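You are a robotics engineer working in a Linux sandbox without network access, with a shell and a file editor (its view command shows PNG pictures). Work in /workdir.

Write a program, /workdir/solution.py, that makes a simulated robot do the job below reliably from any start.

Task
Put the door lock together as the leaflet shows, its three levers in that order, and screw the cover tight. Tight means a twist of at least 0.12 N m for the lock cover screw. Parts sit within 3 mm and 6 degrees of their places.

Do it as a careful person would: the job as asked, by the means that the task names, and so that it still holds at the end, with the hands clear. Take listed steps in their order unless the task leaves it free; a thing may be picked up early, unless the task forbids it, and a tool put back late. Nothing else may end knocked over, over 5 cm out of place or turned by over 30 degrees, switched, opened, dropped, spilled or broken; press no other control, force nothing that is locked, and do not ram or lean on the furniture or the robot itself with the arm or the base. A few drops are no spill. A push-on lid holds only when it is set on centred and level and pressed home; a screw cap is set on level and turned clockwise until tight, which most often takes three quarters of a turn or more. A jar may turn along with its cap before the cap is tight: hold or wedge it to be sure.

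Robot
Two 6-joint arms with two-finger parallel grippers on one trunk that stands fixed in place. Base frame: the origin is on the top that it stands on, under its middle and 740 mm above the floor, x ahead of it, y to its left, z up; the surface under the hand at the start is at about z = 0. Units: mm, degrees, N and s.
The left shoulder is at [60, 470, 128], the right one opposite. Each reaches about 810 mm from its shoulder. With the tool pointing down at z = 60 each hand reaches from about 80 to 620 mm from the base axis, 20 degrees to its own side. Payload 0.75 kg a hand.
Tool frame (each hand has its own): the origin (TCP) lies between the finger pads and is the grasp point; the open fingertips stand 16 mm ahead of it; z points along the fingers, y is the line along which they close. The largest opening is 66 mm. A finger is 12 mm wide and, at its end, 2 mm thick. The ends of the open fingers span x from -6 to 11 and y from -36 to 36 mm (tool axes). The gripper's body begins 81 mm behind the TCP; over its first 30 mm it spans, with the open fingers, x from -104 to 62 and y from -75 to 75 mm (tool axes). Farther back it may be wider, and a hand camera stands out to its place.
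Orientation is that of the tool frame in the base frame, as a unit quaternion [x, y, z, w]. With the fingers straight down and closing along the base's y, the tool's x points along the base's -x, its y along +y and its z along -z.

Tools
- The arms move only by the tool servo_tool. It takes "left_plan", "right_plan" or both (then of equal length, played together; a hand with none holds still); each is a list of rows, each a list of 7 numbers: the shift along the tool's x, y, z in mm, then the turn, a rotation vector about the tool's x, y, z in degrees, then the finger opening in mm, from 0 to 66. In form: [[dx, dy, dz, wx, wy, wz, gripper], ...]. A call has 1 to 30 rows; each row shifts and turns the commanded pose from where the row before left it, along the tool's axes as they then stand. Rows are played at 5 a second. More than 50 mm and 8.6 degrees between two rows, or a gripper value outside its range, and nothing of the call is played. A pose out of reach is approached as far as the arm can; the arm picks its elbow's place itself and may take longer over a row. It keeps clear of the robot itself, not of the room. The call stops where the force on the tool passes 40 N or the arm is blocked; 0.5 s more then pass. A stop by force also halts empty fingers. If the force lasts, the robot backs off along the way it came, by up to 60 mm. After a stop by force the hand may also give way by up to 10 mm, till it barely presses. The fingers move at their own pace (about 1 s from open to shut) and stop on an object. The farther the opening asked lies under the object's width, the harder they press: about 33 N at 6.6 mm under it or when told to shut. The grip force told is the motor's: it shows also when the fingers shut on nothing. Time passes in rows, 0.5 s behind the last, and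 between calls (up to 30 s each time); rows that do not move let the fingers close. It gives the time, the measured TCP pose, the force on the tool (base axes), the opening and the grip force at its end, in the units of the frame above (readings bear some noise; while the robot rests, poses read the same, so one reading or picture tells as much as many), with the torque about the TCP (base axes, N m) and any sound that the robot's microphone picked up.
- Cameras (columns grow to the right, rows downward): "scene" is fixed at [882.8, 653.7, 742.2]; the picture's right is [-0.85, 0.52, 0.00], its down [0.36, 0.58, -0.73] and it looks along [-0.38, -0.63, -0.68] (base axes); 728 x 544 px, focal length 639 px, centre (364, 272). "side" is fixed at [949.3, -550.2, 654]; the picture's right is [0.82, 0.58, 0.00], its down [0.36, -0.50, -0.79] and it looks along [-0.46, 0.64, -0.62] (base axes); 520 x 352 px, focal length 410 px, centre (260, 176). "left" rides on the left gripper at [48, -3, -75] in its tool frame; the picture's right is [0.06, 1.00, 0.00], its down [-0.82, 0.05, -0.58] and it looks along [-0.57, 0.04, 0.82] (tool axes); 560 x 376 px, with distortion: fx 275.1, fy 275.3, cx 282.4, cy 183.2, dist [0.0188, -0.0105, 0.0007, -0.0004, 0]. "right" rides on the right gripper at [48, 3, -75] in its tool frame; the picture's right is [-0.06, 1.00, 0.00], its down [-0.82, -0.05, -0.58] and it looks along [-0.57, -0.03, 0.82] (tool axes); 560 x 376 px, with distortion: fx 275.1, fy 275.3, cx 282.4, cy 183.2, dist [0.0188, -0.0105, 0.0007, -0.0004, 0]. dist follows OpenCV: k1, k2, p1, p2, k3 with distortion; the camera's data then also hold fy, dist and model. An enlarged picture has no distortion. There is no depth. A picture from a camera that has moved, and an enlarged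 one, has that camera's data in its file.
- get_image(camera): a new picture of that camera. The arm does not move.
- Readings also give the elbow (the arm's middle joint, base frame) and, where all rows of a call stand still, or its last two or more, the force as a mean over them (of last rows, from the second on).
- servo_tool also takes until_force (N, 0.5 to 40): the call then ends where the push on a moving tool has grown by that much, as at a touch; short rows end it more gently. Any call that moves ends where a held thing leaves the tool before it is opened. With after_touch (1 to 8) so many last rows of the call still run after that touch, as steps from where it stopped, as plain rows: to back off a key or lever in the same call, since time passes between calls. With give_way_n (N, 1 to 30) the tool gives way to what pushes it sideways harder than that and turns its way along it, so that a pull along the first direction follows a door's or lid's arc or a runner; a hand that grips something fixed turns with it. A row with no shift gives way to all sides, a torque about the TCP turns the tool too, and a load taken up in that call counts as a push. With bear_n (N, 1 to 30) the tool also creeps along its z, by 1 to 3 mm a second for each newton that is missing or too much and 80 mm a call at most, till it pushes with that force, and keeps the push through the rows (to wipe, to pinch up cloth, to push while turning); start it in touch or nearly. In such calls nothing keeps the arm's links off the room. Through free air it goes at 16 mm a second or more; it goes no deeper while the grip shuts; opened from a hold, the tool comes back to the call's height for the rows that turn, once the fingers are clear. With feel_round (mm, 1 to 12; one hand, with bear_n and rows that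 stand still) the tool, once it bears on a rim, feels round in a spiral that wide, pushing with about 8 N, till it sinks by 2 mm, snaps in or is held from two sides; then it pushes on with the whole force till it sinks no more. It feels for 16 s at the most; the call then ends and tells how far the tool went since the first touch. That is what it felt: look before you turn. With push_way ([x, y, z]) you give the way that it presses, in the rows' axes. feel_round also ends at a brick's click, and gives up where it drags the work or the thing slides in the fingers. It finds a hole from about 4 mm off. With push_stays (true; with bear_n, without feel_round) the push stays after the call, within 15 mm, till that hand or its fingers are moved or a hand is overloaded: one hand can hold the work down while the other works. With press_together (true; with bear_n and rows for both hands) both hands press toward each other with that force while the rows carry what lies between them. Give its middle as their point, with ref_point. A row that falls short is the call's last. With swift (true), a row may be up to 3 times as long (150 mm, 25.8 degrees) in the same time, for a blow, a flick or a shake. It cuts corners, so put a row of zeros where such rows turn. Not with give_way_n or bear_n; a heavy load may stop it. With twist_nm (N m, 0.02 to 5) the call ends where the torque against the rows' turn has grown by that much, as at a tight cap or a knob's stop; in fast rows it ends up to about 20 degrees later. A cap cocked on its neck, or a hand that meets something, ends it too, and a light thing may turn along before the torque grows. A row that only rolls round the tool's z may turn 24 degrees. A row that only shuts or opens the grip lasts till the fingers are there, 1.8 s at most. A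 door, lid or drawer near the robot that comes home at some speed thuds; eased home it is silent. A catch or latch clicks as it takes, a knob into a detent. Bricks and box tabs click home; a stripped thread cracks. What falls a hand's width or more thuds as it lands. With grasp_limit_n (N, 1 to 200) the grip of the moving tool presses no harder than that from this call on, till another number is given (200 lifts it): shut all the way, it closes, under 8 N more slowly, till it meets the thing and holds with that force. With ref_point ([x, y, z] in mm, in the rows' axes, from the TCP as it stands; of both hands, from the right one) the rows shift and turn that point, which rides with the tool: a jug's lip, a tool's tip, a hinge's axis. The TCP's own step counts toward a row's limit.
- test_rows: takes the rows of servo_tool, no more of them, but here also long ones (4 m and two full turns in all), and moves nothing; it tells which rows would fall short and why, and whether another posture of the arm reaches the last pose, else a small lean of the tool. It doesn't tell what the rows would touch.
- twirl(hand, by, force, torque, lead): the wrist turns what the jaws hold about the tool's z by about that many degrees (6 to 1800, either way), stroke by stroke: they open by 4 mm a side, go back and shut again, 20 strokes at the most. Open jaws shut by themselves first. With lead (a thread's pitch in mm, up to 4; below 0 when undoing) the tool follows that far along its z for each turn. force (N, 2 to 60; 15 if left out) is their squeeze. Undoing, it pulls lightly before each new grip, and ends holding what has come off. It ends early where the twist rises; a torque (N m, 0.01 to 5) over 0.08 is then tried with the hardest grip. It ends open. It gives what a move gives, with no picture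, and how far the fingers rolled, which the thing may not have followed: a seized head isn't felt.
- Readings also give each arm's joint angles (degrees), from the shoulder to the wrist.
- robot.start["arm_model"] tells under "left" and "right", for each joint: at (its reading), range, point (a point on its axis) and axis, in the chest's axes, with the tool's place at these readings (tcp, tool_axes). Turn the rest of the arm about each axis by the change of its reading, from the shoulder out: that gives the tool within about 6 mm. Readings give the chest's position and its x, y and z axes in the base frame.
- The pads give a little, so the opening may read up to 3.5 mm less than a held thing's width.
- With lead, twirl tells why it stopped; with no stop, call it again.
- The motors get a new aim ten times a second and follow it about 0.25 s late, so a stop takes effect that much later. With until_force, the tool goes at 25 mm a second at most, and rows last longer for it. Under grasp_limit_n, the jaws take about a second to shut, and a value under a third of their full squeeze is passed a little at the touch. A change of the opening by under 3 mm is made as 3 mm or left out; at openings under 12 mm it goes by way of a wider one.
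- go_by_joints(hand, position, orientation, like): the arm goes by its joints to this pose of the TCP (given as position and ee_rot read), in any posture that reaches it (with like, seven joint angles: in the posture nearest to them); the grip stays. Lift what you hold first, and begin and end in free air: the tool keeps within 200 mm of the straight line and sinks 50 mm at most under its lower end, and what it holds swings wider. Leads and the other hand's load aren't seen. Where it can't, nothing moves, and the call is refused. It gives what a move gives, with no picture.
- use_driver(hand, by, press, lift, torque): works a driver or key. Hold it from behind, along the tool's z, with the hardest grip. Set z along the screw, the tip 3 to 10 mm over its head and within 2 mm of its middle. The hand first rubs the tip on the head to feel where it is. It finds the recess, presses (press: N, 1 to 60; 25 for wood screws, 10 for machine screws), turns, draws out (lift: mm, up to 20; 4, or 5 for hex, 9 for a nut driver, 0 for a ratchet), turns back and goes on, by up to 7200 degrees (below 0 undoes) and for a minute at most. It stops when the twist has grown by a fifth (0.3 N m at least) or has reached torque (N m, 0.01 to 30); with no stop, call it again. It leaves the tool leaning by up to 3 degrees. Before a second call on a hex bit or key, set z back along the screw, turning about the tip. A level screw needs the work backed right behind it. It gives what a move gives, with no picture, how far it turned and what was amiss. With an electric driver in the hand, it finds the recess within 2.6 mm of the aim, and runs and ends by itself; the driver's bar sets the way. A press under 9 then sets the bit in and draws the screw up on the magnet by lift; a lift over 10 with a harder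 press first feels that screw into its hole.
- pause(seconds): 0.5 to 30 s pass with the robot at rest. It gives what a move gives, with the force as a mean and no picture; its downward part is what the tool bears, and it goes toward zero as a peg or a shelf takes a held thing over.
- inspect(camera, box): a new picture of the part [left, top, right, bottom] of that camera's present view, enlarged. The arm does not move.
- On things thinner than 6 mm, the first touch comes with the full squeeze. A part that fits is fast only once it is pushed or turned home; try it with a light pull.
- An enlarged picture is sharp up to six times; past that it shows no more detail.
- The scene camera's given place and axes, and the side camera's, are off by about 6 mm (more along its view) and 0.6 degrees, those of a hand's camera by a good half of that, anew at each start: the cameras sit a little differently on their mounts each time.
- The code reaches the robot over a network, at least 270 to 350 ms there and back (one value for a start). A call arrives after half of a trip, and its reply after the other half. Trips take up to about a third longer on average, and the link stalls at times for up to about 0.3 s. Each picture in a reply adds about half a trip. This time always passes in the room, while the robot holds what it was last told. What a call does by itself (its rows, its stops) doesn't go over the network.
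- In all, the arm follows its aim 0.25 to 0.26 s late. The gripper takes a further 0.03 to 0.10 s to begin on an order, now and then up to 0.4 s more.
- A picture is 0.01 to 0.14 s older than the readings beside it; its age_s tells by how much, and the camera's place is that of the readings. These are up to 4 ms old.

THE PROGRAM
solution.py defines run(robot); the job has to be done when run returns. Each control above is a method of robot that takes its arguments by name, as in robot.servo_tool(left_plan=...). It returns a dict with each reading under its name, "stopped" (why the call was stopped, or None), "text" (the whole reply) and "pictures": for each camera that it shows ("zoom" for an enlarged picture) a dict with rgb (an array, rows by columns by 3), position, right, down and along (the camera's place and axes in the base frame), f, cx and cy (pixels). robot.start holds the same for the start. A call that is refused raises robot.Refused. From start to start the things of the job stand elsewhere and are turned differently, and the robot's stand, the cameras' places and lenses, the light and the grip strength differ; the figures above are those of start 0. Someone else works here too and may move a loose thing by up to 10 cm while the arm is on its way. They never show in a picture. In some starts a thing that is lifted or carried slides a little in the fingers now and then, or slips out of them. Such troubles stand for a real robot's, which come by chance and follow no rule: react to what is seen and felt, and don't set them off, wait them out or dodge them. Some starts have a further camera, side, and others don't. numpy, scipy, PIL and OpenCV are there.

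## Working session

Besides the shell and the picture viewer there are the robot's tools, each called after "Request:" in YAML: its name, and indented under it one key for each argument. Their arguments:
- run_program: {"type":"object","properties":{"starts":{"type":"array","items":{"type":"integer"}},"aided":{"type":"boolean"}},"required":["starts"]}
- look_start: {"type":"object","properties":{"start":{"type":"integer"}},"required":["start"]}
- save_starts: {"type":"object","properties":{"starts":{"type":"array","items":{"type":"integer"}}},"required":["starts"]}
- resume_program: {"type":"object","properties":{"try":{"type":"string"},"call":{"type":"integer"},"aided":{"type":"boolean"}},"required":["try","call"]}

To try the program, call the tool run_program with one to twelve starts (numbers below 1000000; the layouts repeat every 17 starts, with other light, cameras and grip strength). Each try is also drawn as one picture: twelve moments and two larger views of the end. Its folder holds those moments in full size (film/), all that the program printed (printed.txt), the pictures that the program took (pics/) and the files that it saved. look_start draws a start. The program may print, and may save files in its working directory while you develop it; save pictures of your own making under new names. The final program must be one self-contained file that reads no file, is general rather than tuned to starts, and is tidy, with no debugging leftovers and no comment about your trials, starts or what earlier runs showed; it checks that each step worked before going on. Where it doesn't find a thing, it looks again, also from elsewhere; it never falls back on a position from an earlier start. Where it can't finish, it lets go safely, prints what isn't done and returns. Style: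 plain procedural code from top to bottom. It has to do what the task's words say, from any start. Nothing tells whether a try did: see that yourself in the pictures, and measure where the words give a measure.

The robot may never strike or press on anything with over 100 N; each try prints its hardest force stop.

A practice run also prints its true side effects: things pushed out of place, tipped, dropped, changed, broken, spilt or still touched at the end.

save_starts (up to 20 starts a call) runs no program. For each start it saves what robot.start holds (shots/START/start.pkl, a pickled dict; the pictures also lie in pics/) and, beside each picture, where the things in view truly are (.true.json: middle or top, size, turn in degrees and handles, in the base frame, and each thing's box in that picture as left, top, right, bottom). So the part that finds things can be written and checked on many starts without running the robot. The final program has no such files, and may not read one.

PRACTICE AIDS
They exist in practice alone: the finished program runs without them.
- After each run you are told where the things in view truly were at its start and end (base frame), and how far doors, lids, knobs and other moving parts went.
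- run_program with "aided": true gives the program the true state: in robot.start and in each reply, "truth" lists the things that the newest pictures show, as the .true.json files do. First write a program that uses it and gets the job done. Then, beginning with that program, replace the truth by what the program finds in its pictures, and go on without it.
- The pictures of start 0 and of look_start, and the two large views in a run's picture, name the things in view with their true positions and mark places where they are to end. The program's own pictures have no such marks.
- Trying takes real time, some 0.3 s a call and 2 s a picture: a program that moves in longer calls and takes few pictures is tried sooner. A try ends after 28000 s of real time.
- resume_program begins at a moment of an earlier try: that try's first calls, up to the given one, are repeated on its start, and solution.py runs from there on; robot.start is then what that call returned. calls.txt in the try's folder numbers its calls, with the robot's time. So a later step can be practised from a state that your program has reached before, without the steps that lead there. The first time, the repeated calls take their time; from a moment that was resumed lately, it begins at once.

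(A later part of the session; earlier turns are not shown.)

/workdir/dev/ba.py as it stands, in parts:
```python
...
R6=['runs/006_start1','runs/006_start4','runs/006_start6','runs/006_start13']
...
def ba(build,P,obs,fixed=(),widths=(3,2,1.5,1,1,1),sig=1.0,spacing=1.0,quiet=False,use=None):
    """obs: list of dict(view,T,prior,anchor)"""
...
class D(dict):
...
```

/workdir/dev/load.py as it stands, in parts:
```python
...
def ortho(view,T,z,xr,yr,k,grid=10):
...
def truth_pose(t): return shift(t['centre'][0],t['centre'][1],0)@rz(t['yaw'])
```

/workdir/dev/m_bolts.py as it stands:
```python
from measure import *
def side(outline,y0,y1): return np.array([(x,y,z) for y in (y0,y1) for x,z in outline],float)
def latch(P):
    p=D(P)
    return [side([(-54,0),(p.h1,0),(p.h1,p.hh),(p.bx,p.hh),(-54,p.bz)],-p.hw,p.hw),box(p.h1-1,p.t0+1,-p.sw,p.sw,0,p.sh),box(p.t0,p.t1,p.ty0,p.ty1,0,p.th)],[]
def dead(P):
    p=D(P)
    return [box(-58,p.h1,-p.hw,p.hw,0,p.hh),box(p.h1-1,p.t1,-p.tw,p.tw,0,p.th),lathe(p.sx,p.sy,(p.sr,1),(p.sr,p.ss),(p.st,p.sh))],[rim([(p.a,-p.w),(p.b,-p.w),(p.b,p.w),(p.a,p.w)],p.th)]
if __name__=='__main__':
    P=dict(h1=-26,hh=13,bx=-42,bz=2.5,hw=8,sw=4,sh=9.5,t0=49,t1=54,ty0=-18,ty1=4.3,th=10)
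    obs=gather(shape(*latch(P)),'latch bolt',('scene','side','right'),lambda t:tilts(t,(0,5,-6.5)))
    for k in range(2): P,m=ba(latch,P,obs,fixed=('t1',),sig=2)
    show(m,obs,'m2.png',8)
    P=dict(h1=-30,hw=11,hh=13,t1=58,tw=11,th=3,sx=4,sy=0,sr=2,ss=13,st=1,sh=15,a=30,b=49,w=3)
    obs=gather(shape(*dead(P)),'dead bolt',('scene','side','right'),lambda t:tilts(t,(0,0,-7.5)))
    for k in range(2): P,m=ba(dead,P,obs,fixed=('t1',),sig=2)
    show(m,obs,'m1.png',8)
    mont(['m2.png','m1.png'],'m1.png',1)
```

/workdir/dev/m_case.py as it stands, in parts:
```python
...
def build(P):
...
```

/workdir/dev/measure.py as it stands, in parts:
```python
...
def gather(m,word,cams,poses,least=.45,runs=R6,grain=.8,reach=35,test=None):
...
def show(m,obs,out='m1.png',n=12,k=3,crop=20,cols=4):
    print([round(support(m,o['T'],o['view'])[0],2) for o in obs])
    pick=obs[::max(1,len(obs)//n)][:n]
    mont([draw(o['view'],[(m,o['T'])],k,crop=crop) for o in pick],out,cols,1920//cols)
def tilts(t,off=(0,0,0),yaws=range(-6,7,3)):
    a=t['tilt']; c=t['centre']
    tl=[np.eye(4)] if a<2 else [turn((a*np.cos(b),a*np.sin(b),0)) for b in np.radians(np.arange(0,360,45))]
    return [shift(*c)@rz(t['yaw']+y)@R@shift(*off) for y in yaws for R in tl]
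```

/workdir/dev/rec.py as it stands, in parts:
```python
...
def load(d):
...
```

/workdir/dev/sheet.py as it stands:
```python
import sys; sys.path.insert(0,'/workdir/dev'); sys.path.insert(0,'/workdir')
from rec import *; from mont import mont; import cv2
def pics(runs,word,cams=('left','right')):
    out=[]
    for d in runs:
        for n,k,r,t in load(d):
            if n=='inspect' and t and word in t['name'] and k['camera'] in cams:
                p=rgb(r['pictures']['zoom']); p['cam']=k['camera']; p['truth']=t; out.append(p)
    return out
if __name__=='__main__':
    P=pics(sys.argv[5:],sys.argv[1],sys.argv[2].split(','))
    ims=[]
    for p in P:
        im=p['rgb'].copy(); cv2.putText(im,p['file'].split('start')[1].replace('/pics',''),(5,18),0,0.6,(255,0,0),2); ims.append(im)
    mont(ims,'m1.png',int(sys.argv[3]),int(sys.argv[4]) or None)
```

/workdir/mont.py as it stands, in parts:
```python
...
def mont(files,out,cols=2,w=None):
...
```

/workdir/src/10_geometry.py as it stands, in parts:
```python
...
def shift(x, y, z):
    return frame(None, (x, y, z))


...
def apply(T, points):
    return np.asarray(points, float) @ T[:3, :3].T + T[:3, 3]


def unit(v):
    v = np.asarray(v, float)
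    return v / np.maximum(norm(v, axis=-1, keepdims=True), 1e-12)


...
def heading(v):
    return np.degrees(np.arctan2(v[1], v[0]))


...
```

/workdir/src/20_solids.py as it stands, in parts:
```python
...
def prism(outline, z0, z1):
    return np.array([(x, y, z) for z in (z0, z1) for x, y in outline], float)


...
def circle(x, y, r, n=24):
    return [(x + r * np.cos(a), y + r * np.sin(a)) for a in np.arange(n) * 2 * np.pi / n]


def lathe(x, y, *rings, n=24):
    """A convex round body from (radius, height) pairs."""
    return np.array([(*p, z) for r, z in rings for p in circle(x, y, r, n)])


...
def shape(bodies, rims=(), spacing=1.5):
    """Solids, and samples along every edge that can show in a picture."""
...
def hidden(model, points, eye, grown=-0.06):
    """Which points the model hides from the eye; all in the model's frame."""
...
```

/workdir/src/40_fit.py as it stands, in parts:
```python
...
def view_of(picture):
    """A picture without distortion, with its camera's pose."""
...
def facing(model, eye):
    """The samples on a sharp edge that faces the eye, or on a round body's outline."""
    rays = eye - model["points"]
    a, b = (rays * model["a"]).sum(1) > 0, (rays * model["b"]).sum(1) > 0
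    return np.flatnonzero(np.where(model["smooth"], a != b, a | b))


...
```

View /workdir/m1.png

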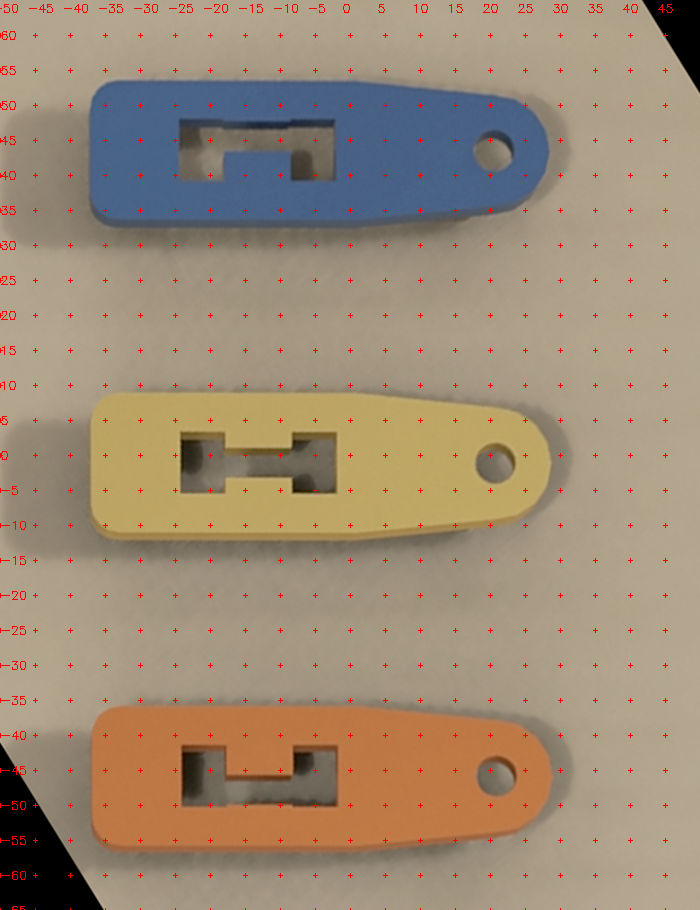

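```bash
cd /workdir && cat > dev/m_small.py <<'E'
from measure import *
def lever(P,gate=0):
    p=D(P); half=[(p.x0,p.w-p.c),(p.x0+p.c*.3,p.w-p.c*.3),(p.x0+p.c,p.w),(p.k,p.w)]+[(p.px+p.r*np.cos(a),p.r*np.sin(a)) for a in np.radians([90,60,30])]
    out=half+[(p.px+p.r,0)]+[(x,-y) for x,y in half[::-1]]
    win=[(p.a,p.v),(p.b,p.v),(p.b,gate+p.g),(p.d,gate+p.g),(p.d,p.v),(p.e,p.v),(p.e,-p.v),(p.d,-p.v),(p.d,gate-p.g),(p.b,gate-p.g),(p.b,-p.v),(p.a,-p.v)]
    return [prism(out,0,p.t)],[rim(win,p.t),rim(circle(p.px,0,p.hr),p.t)]
def follower(P):
    p=D(P); s=p.s
    arm=[(p.l,p.t-.6),(p.l-.8,p.t),(6,p.b),(-6,p.b),(-p.l+.8,p.t),(-p.l,p.t-.6)]
    sq=[(s,s),(-s,s),(-s,-s),(s,-s)]
    return [rod(0,0,p.r,p.z,p.h),rod(0,0,p.j,0,p.z+1),prism(arm+[(x,-y) for x,y in arm],p.a0,p.a1)],[rim(sq,p.h),rim(sq,0,-1)]
def cover(P):
    p=D(P); c=p.c
    half=[(p.x,p.y-c),(p.x-c*.3,p.y-c*.3),(p.x-c,p.y)]; out=[(x*a,y*b) for x,y in half for a in(1,-1) for b in (1,-1)]
    return [prism(out,0,p.t),rod(p.bx,p.by,p.br,1,p.h)],[rim(circle(p.bx,p.by,p.bi),p.h),rim(circle(p.ax,p.ay,p.sr),p.t),rim(circle(p.cx,p.cy,p.sr),p.t),rim(circle(p.dx,p.dy,p.pr),p.t),rim(circle(p.ex,p.ey,p.pr),p.t),rim(circle(p.kx,p.ky,p.kr),p.t)]
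if __name__=='__main__':
    P=dict(x0=-33,w=10,c=3,k=5,px=25,r=8,a=-20,b=-13.7,d=-4,e=2.5,v=4.4,g=2.15,t=3,hr=2.9)
    obs=gather(shape(*lever(P)),'brass',('scene','side','right'),lambda t:tilts(t,(0,0,-1.5)),reach=22)
    for k in range(2): P,m=ba(lever,P,obs,fixed=('x0','px'),sig=2)
    show(m,obs,'m2.png',4)
    P=dict(r=8,z=5,h=15,j=6.8,l=16,t=2,b=3.5,a0=5,a1=10,s=4)
    def poses(t):
        c=t['centre']; 
        if t['tilt']==90: return [shift(*c)@rz(y)@rx(90)@rz(a)@shift(0,0,-7.5) for y in range(0,360,15) for a in(-30,30)]
        return [shift(*c)@rz(t['yaw']+y)@rx(t['tilt'])@shift(0,0,-7.5) for y in (-6,0,6)]
    obs=gather(shape(*follower(P),spacing=.6),'follower',('scene','side','right'),poses,grain=.6)
    for k in range(2): P,m=ba(follower,P,obs,fixed=('l',),sig=2,spacing=.5)
    show(m,obs,'m3.png',8)
    P=dict(x=73,y=47,c=3,t=3,bx=2,by=2,br=11,bi=6.5,h=14,ax=-32,ay=2,cx=54,cy=-12,dx=-52,dy=2,ex=20,ey=-26,sr=2.7,pr=2.9,kx=-10,ky=-20,kr=3.5)
    obs=gather(shape(*cover(P)),'lock cover',('scene','side','left'),lambda t:tilts(t,(0,0,-7)),test=lambda t:t['name']=='lock cover',grain=1.2)
    for k in range(2): P,m=ba(cover,P,obs,fixed=('x',),sig=2,widths=(6,4,3,2,1.5,1,1))
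    show(m,obs,'m1.png',8)
    ims=[np.array(Image.open(f)) for f in('m2.png','m3.png','m1.png')]; Image.fromarray(np.vstack(ims)).resize((1500,int(sum(len(i) for i in ims)*1500/1920))).save('m1.png')
E
time python dev/m_small.py
```

```text
w=10.07 c=3.69 k=5.11? r=8.10 a=-20.14 b=-13.83 d=-4.16 e=2.12 v=4.33 g=1.98 t=3.06 hr=2.83
w=10.08 c=3.69 k=5.11? r=8.10 a=-20.14 b=-13.83 d=-4.16 e=2.12 v=4.33 g=1.98 t=3.06 hr=2.83
[0.82, 0.82, 0.91, 0.9, 0.87, 0.75, 0.88, 0.9, 0.85, 0.91, 0.9, 0.92, 0.89, 0.9, 0.88, 0.9]
r=8.05 z=5.11 h=15.30 j=7.04 t=2.12 b=4.21 a0=5.46 a1=10.28 s=3.85
r=8.05 z=5.11 h=15.30 j=7.04 t=2.13 b=4.23 a0=5.49 a1=10.28 s=3.85
[0.77, 0.7, 0.83, 0.82, 0.75, 0.65, 0.68, 0.74, 0.72, 0.76, 0.81, 0.78, 0.76, 0.8, 0.77, 0.79]
y=47.18 c=2.78? t=1.38 bx=1.93 by=1.87 br=11.16 bi=5.94 h=12.70 ax=-32.02 ay=1.98 cx=53.95 cy=-12.13 dx=-51.98 dy=1.98 ex=19.99 ey=-26.12 sr=2.81 pr=2.85 kx=-8.53? ky=-19.83? kr=4.12?
y=47.35 c=2.93? t=0.04 bx=1.88 by=1.76 br=11.15 bi=5.88 h=11.64 ax=-32.06 ay=2.03 cx=53.94 cy=-12.27 dx=-52.01 dy=2.03 ex=19.99 ey=-26.22 sr=2.76 pr=2.81 kx=-7.09? ky=-20.31? kr=5.61?
[0.79, 0.78, 0.72, 0.86, 0.8, 0.76, 0.84, 0.77, 0.8, 0.9, 0.83, 0.81, 0.73, 0.82, 0.82, 0.79]
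real	0m10.080s
user	0m10.016s
sys	0m0.245s
```

View /workdir/m1.png

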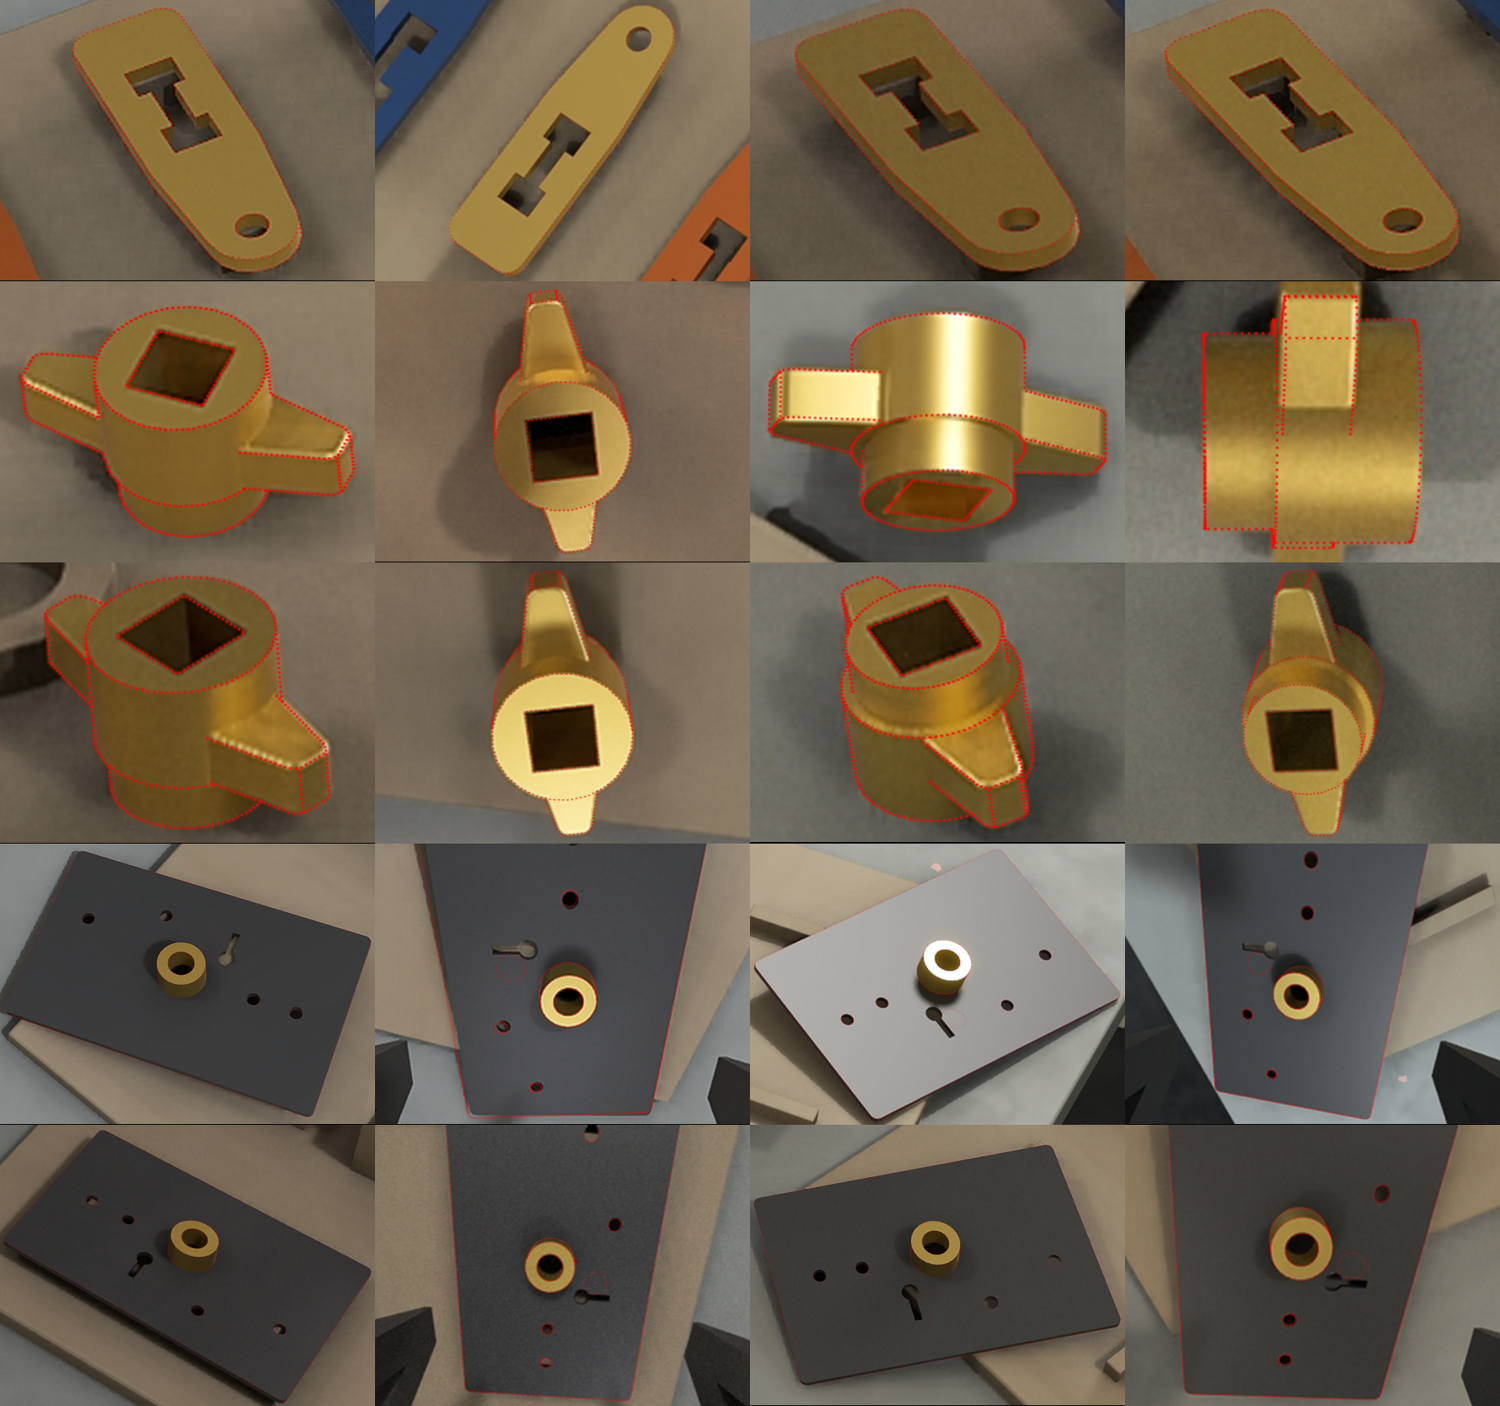

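```bash
cd /workdir
python - <<'E'
import cv2,numpy as np
a=cv2.imread('runs/002_start6/pics/004_zoom.png')[200:520,300:728]
b=cv2.imread('runs/002_start6/pics/006_zoom.png')[130:450,30:458]
c=cv2.imread('runs/002_start6/pics/013_zoom.png')[150:470,130:558]
d=cv2.imread('runs/002_start6/pics/008_zoom.png')[224:544,300:728]
m=np.vstack([np.hstack([a,b]),np.hstack([c,d])])
cv2.imwrite('m1.png',cv2.resize(m,None,fx=2,fy=2,interpolation=cv2.INTER_CUBIC))
E
```

```text
(no output)
```

View /workdir/m1.png

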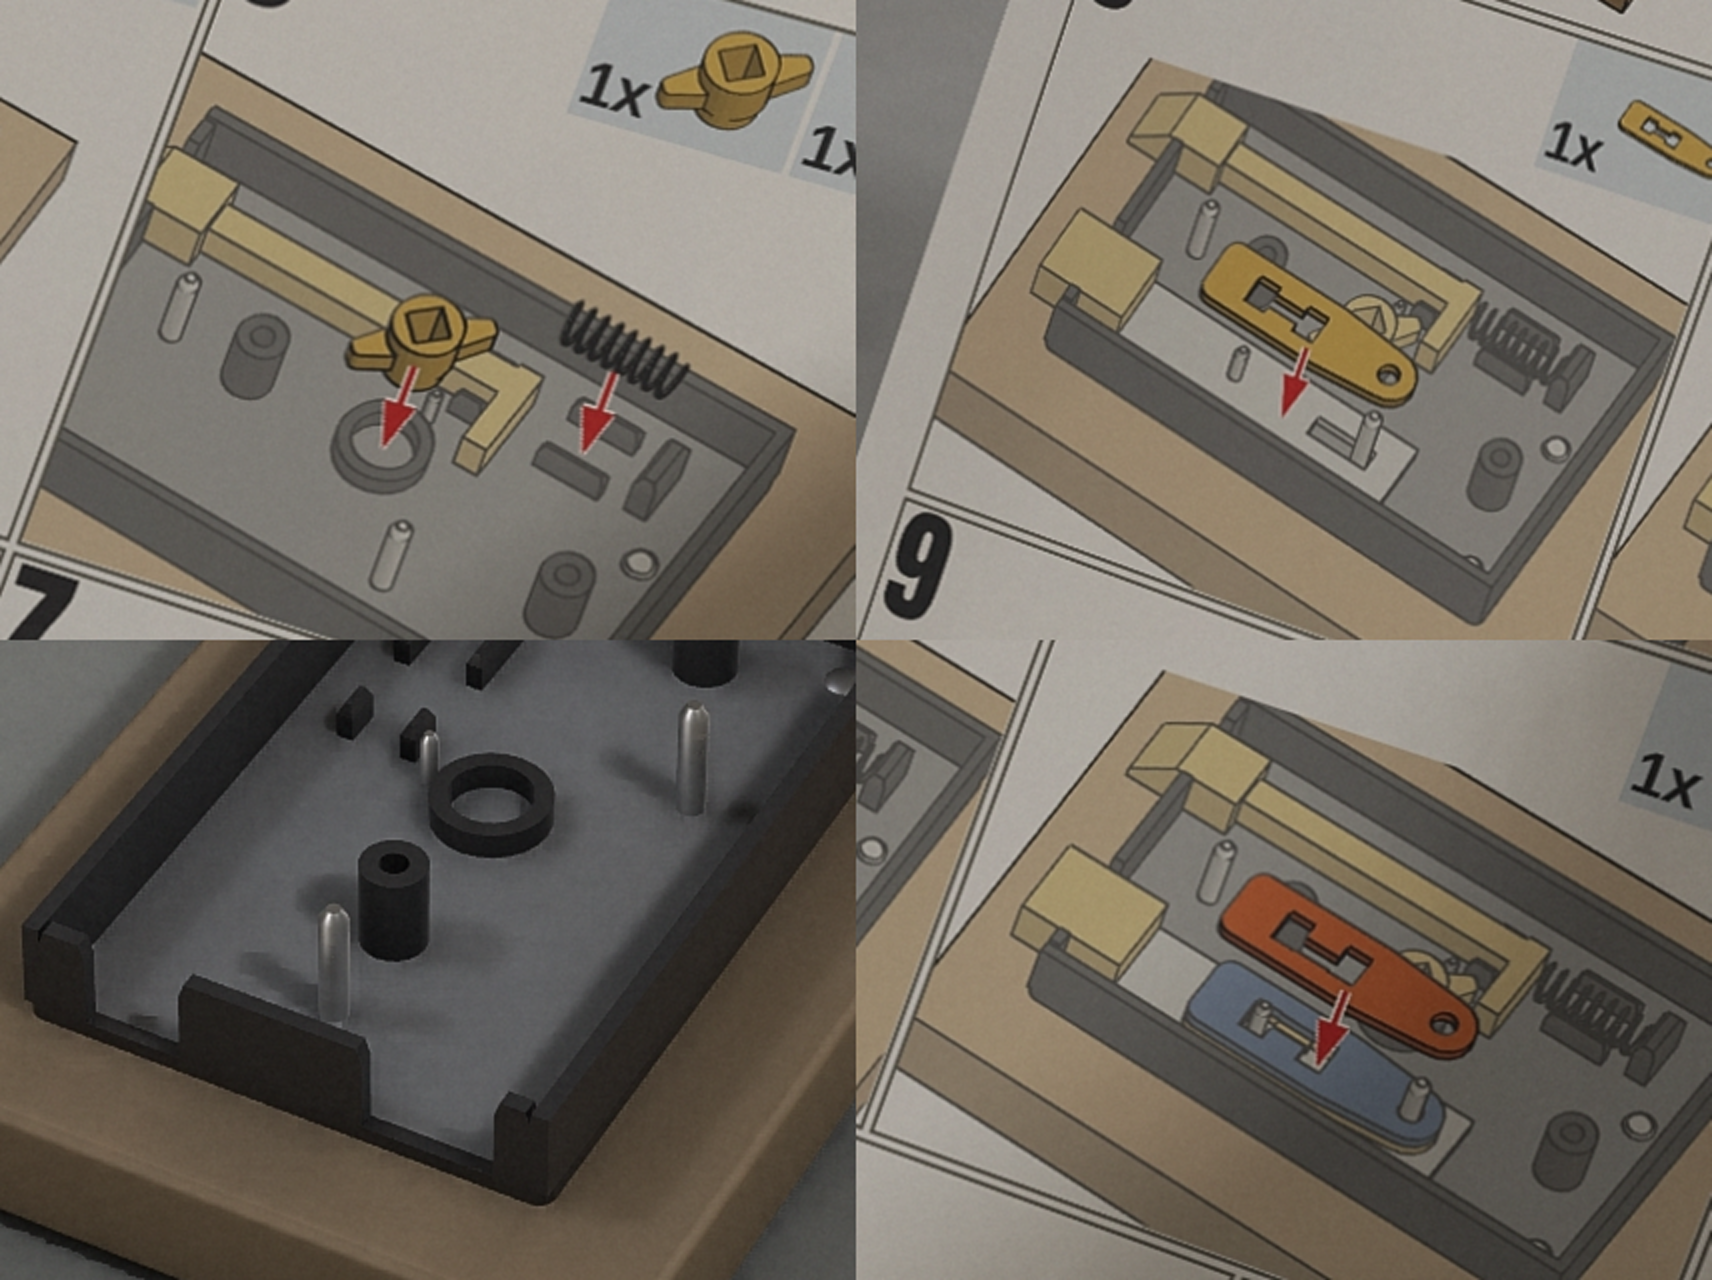

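```bash
cd /workdir && cat > /tmp/a.py <<'E'
import sys; sys.path.insert(0,'/workdir/dev')
from measure import *
import m_case,m_bolts,m_small
from scipy.optimize import least_squares,minimize
from scipy.ndimage import map_coordinates
im=cv2.imread('m1.png')[:,:,::-1].copy()
P=pickle.load(open('case_ba.pkl','rb'))[0]
case=shape(*m_case.build(P)); Z=shift(0,0,1.5)
latch=shape(*m_bolts.latch(dict(h1=-26,hh=12.3,bx=-42.8,bz=2.1,hw=8,sw=4,sh=9.3,t0=48,t1=54,ty0=-18,ty1=5,th=9.1)))
dead=shape(*m_bolts.dead(dict(h1=-30.5,hw=11,hh=12.5,t1=58,tw=11,th=3,sx=4.1,sy=0,sr=1.8,ss=13,st=1,sh=15,a=30,b=49,w=2.9)))
foll=shape(*m_small.follower(dict(r=8,z=5,h=15,j=7,l=16,t=2.1,b=4.2,a0=5.3,a1=10.2,s=3.9)),spacing=.6)
g=cv2.cvtColor(im,cv2.COLOR_RGB2GRAY).astype(np.float32)
def ridge(s): return cv2.GaussianBlur(np.clip(cv2.medianBlur(g.astype(np.uint8),13)-g,0,25),(0,0),s)
def run(X,u,parts,box):
    X=np.array(X,float); u=np.array(u,float)
    A=np.linalg.lstsq(np.c_[X,np.ones(len(X))],u,rcond=None)[0].T
    print('res',np.abs(np.c_[X,np.ones(len(X))]@A.T-u).max())
    d=np.cross(A[0,:3],A[1,:3]); d=unit(d*np.sign(d[2]))
    def pr(x,Q): return (np.c_[Q/50,np.ones(len(Q))]@(A*[50,50,50,1]+x[:8].reshape(2,4)).T-u.mean(0))/(1+Q@x[8:11]/5e4)[:,None]+u.mean(0)
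    def vis(m,T):
        e=apply(inv(T),d*2000); s=facing(m,e); s=s[~hidden(m,m['points'][s],e)]; return m['points'][s]
    Q=apply(Z,vis(case,Z)); Q=Q[Q[:,2]>27]; x=np.zeros(11); k=pr(x,Q); Q=Q[(k[:,0]>box[0])&(k[:,0]<box[2])&(k[:,1]>box[1])&(k[:,1]<box[3])]
    for s in (4,2,1.2):
        R=ridge(s); x=minimize(lambda x:-map_coordinates(R,pr(x,Q).T[::-1],order=1).mean()+1e-3*x@x,x,method='Powell').x
    out=[pr(x,Q)]
    for m,make,y0 in parts:
        V=vis(m,make(y0)); y=np.array(y0,float)
        for s in (4,2,1.2):
            R=ridge(s); y=minimize(lambda y:-map_coordinates(R,pr(x,apply(make(y),V)).T[::-1],order=1).mean(),y,method='Nelder-Mead',options=dict(initial_simplex=np.vstack([y,y+np.eye(len(y))*1.5]))).x
        print(y); out.append(pr(x,apply(make(y),V)))
    return out
O=run([(-52,2,50),(-52,2,28),(-32,2,43.8),(2,2,32.6),(20,-26,50),(20,-26,28),(54,-12,43.8),(73,47,43.6),(-73,47,43.6)],[(191,278),(172,333),(262,335),(383,442),(402,526),(383,583),(567,575),(796,430),(215,107)],
 [(latch,lambda y:shift(y[0],y[1],28),(-31,27)),(foll,lambda y:shift(y[2],2,y[0])@rz(y[1]),(58,48,2))],(150,0,850,635))
O+=run([(-52,2,50),(-52,2,28),(20,-26,50),(54,-12,43.8),(73,47,43.6),(-73,47,43.6),(73,-47,43.6),(73,-47,23.5)],[(1211,204),(1196,253),(1374,415),(1500,456),(1680,337),(1218,80),(1490,572),(1477,625)],
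 [(latch,lambda y:shift(y[0],y[1],28),(-31,27)),(dead,lambda y:shift(y[0],y[1],28),(-26,-26))],(860,0,1710,635))
for k,o in enumerate(O):
    for p in o: cv2.circle(im,(int(p[0]*16),int(p[1]*16)),12,[(255,0,0),(0,255,0),(0,0,255)][k%3],-1,cv2.LINE_AA,4)
Image.fromarray(im[:640]).save('m2.png')
E
python /tmp/a.py
```

```text
res 4.2525691612066225
[-32.13  27.46]
[62.87 44.99  1.97]
res 7.583482445160826
[-32.29  27.44]
[-26.06 -25.72]
```

View /workdir/m2.png

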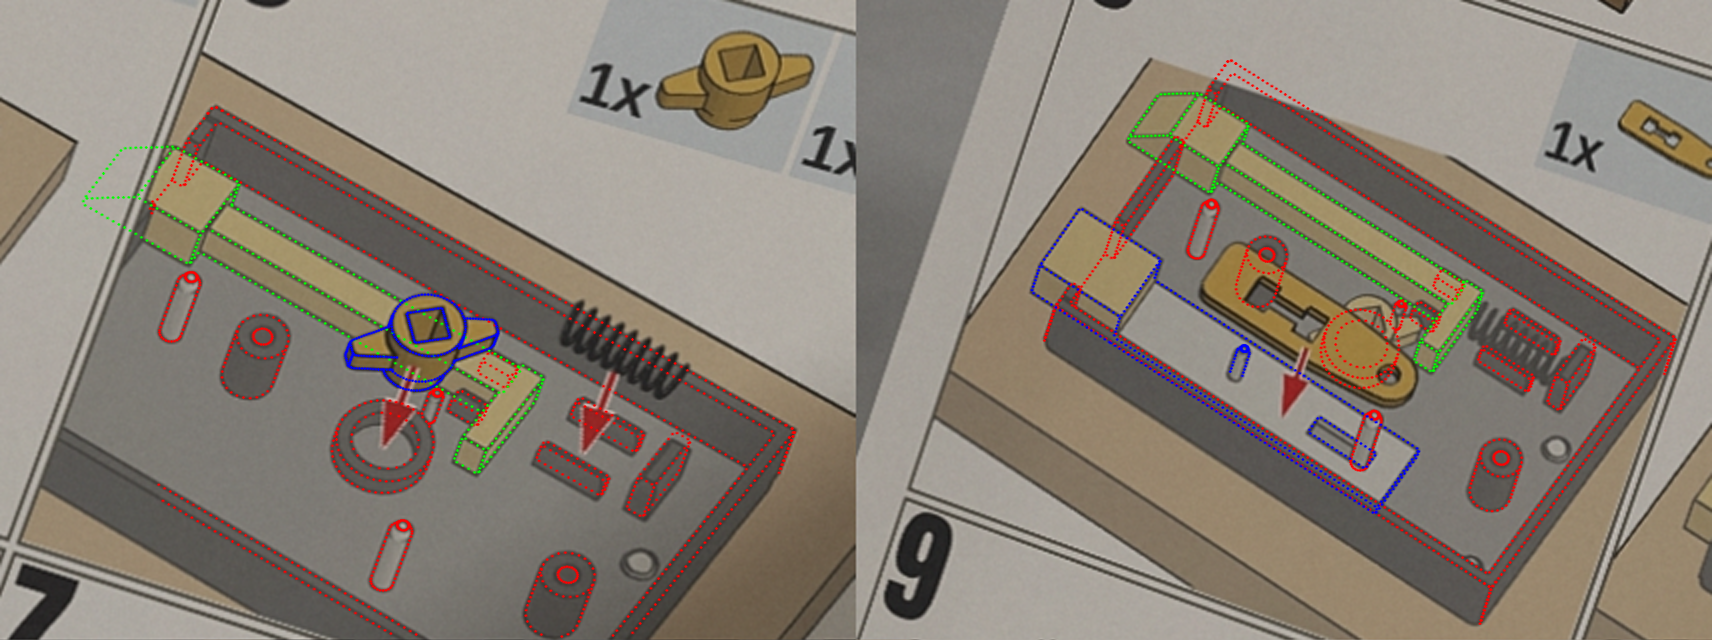

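```bash
cd /workdir
python - <<'E'
import sys; sys.path.insert(0,'/workdir/dev')
from ba import *
ims=[]
for p in pics(R6,'cover screw',('left',))[:12]:
    ims.append(p['rgb'][40:340,130:430])
mont(ims,'m2.png',6,260)
ims=[p['rgb'] for p in pics(R6,'driver',('scene','left'))[:8]]
mont(ims,'m3.png',4,390)
Image.fromarray(np.vstack([np.array(Image.open(f)) for f in('m2.png','m3.png')])).save('m1.png')
E
```

```text
(no output)
```

View /workdir/m1.png

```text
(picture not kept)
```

```bash
cd /workdir && cat > /tmp/a.py <<'E'
import sys; sys.path.insert(0,'/workdir/dev')
from ba import *
ims=[]
for word in('parts board','cover board'):
  for p in pics(['runs/006_start4'],word,('scene','side')):
    t=p['truth']; print(t)
    ims.append(ortho(view_of(p),truth_pose(t),9,(-125,125),(-150,150),1.9,20))
mont(ims,'m1.png',4)
E
python /tmp/a.py
```

```text
{'name': 'lock parts board', 'centre': [437.0, -289.0, 9.0], 'size': [210.0, 270.0, 17.0], 'yaw': 88.0, 'tilt': 0, 'foot_top_z': [0.0, 17.0]}
{'name': 'lock parts board', 'centre': [437.0, -289.0, 9.0], 'size': [210.0, 270.0, 17.0], 'yaw': 88.0, 'tilt': 0, 'foot_top_z': [0.0, 17.0]}
{'name': 'lock cover board', 'centre': [492.0, 267.0, 23.0], 'size': [210.0, 270.0, 45.0], 'yaw': 95.0, 'tilt': 0, 'foot_top_z': [0.0, 45.0]}
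{'name': 'lock cover board', 'centre': [492.0, 267.0, 23.0], 'size': [210.0, 270.0, 45.0], 'yaw': 95.0, 'tilt': 0, 'foot_top_z': [0.0, 45.0]}
```

View /workdir/m1.png

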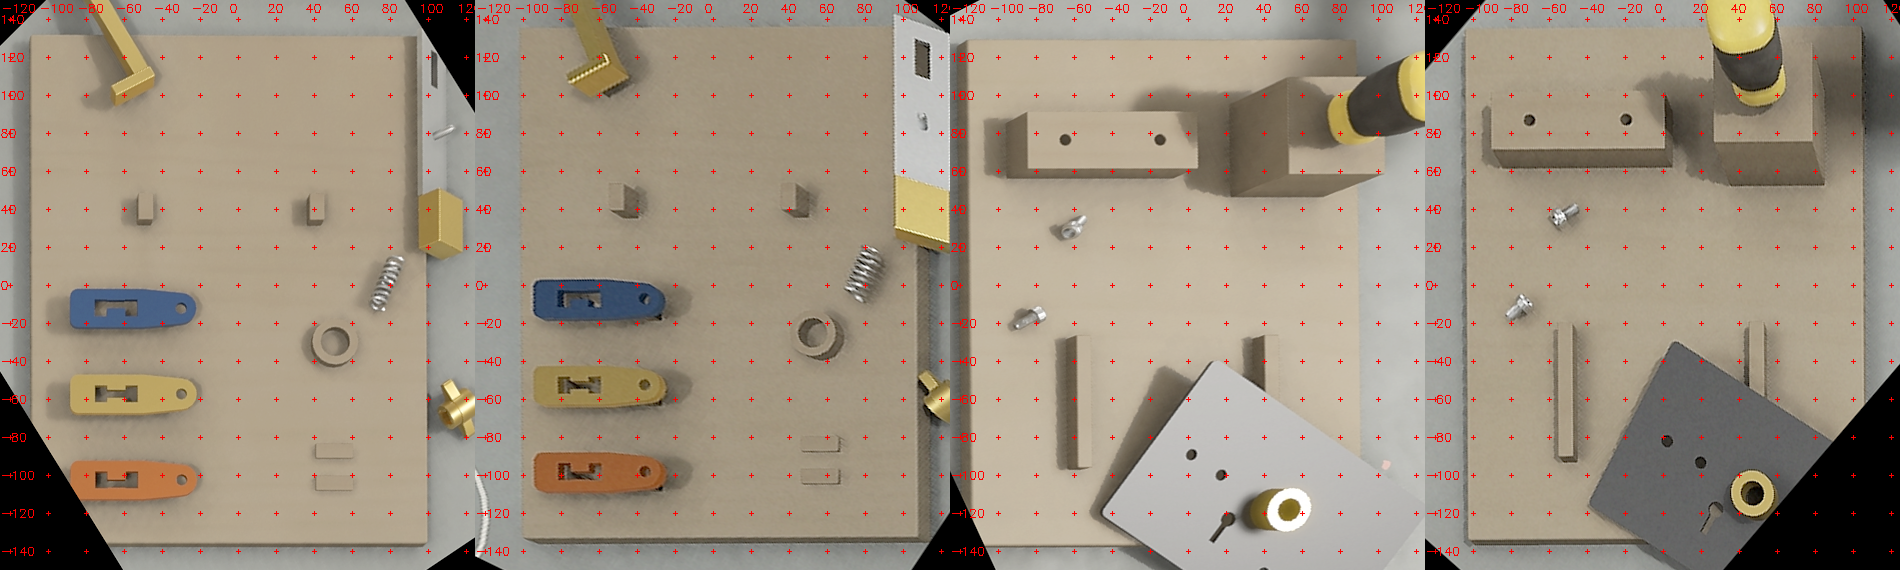

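```bash
cd /workdir && cat > dev/m_boards.py <<'E'
from measure import *
def parts(P):
    p=D(P)
    return [box(-105,105,-135,135,0,p.t),box(p.a-p.w,p.a+p.w,p.b-p.l,p.b+p.l,1,p.h),box(p.c-p.w,p.c+p.w,p.b-p.l,p.b+p.l,1,p.h),rod(p.rx,p.ry,p.r,1,p.rh),
      box(p.s0,p.s1,p.sy+p.si,p.sy+p.so,1,p.sh),box(p.s0,p.s1,p.sy-p.so,p.sy-p.si,1,p.sh)],[rim(circle(p.rx,p.ry,p.ri),p.rh)]
def tools(P):
    p=D(P)
    return [box(-105,105,-135,135,0,p.t),box(p.a0,p.a1,p.b0,p.b1,1,p.h),box(p.c0,p.c1,p.d0,p.d1,1,p.g),box(p.e-p.w,p.e+p.w,p.y0,p.y1,1,p.rh),box(p.f-p.w,p.f+p.w,p.y0,p.y1,1,p.rh)],[rim(circle(p.u,p.v,p.r),p.h),rim(circle(p.u2,p.v,p.r),p.h)]
def screw(P):
    p=D(P)
    return [lathe(0,0,(p.r,p.u),(p.r,p.c),(p.tr,14)),lathe(0,0,(p.pr,0),(p.s,p.pz),(p.s,p.u+.5))],[]
if __name__=='__main__':
    P=dict(t=9,a=-45,c=45,b=40,w=4,l=7,h=17,rx=55,ry=-25,r=12,ri=7.5,rh=14,s0=45,s1=65,sy=-92,si=4.5,so=12.5,sh=10)
    obs=gather(shape(*parts(P)),'parts board',('scene','side'),lambda t:tilts(t,(0,0,-9),(-1,0,1)),grain=1.5,least=.3)
    for k in range(3): P,m=ba(parts,P,obs,fixed=('t',),sig=3,widths=(6,4,3,2,1.5,1,1))
    show(m,obs,'m2.png',4,k=2,crop=1)
    P=dict(t=9,a0=-85,a1=5,b0=62,b1=92,h=21,c0=35,c1=85,d0=53,d1=103,g=45,e=-50,f=50,w=4,y0=-92,y1=-22,rh=17,u=-65,u2=-15,v=77,r=2.8)
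    obs=gather(shape(*tools(P)),'cover board',('scene','side'),lambda t:tilts(t,(0,0,-23),(-1,0,1)),grain=1.5,least=.3)
    for k in range(3): P,m=ba(tools,P,obs,fixed=('t',),sig=3,widths=(6,4,3,2,1.5,1,1))
    show(m,obs,'m3.png',4,k=2,crop=1)
    P=dict(r=4.5,u=10,c=13,tr=3.5,pr=1.8,s=2.4,pz=1)
    obs=gather(shape(*screw(P),spacing=.4),'cover screw',('scene','side','left'),lambda t:[shift(*t['centre'])@rz(y)@ry(75)@shift(0,0,-7) for y in range(0,360,10)],grain=.3,reach=22,least=.4)
    for k in range(2): P,m=ba(screw,P,obs,sig=1,spacing=.3,widths=(3,2,2,1.5))
    show(m,obs,'m1.png',16,cols=8)
    print([(o['p']['truth']['yaw'],round(heading(o['T'][:3,2]))) for o in obs[::4]])
    ims=[np.array(Image.open(f)) for f in('m2.png','m3.png','m1.png')]; Image.fromarray(np.vstack(ims)).save('m1.png')
E
time python dev/m_boards.py
```

```text
a=-45.30? c=44.99? b=40.03? w=3.94 l=6.67 h=17.19? rx=54.42? ry=-28.56? r=9.70 ri=9.20? rh=11.53? s0=45.45? s1=65.04? sy=-95.19? si=4.88 so=12.15? sh=11.61?
a=-45.30? c=44.99? b=40.02 w=3.94 l=6.66 h=17.20? rx=54.63? ry=-31.04? r=9.83 ri=9.81 rh=12.60? s0=45.46? s1=65.06? sy=-95.41? si=5.09 so=11.96 sh=11.60?
a=-45.31? c=44.98? b=40.02 w=3.95 l=6.66 h=17.19? rx=54.83? ry=-31.53? r=9.81 ri=9.82 rh=13.13? s0=45.44? s1=65.08? sy=-95.43? si=5.10 so=11.95 sh=11.63?
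[0.6, 0.63, 0.67, 0.62, 0.62, 0.7, 0.59, 0.65]
a0=-85.31 a1=4.81 b0=60.36 b1=90.25? h=25.32 c0=35.06 c1=85.08 d0=50.47 d1=100.16? g=45.38? e=-50.26 f=50.11 w=3.84 y0=-95.00? y1=-25.21? rh=17.19? u=-65.32? u2=-15.17? v=75.42? r=2.79
a0=-85.32 a1=4.81 b0=60.33 b1=90.23? h=25.34 c0=35.06 c1=85.08 d0=50.45 d1=100.14? g=45.39? e=-50.26 f=50.11 w=3.84 y0=-95.03? y1=-25.26? rh=17.20? u=-65.33? u2=-15.18? v=75.39? r=2.79
a0=-85.32 a1=4.81 b0=60.33 b1=90.23? h=25.34 c0=35.06 c1=85.08 d0=50.44 d1=100.14? g=45.39? e=-50.26 f=50.11 w=3.84 y0=-95.03? y1=-25.26? rh=17.20? u=-65.33? u2=-15.18? v=75.39? r=2.79
[0.66, 0.64, 0.56, 0.64, 0.57, 0.62, 0.58, 0.59]
r=4.49 u=9.90 c=12.96 tr=3.51 pr=1.52 s=2.39 pz=1.15
r=4.49 u=9.90 c=12.96 tr=3.52 pr=1.49 s=2.38 pz=1.16
[0.63, 0.7, 0.61, 0.6, 0.55, 0.63, 0.59, 0.6, 0.59, 0.52, 0.58, 0.49, 0.59, 0.52, 0.47, 0.56, 0.66, 0.54, 0.65, 0.52, 0.58, 0.52, 0.5, 0.49, 0.64, 0.56, 0.61, 0.55, 0.46, 0.38, 0.52, 0.46]
[(77.0, -99), (77.0, -95), (-7.0, 127), (-7.0, 123), (-160.0, -84), (-160.0, -83), (-161.0, -28), (-161.0, -33)]
real	0m12.239s
user	0m12.243s
sys	0m0.204s
```

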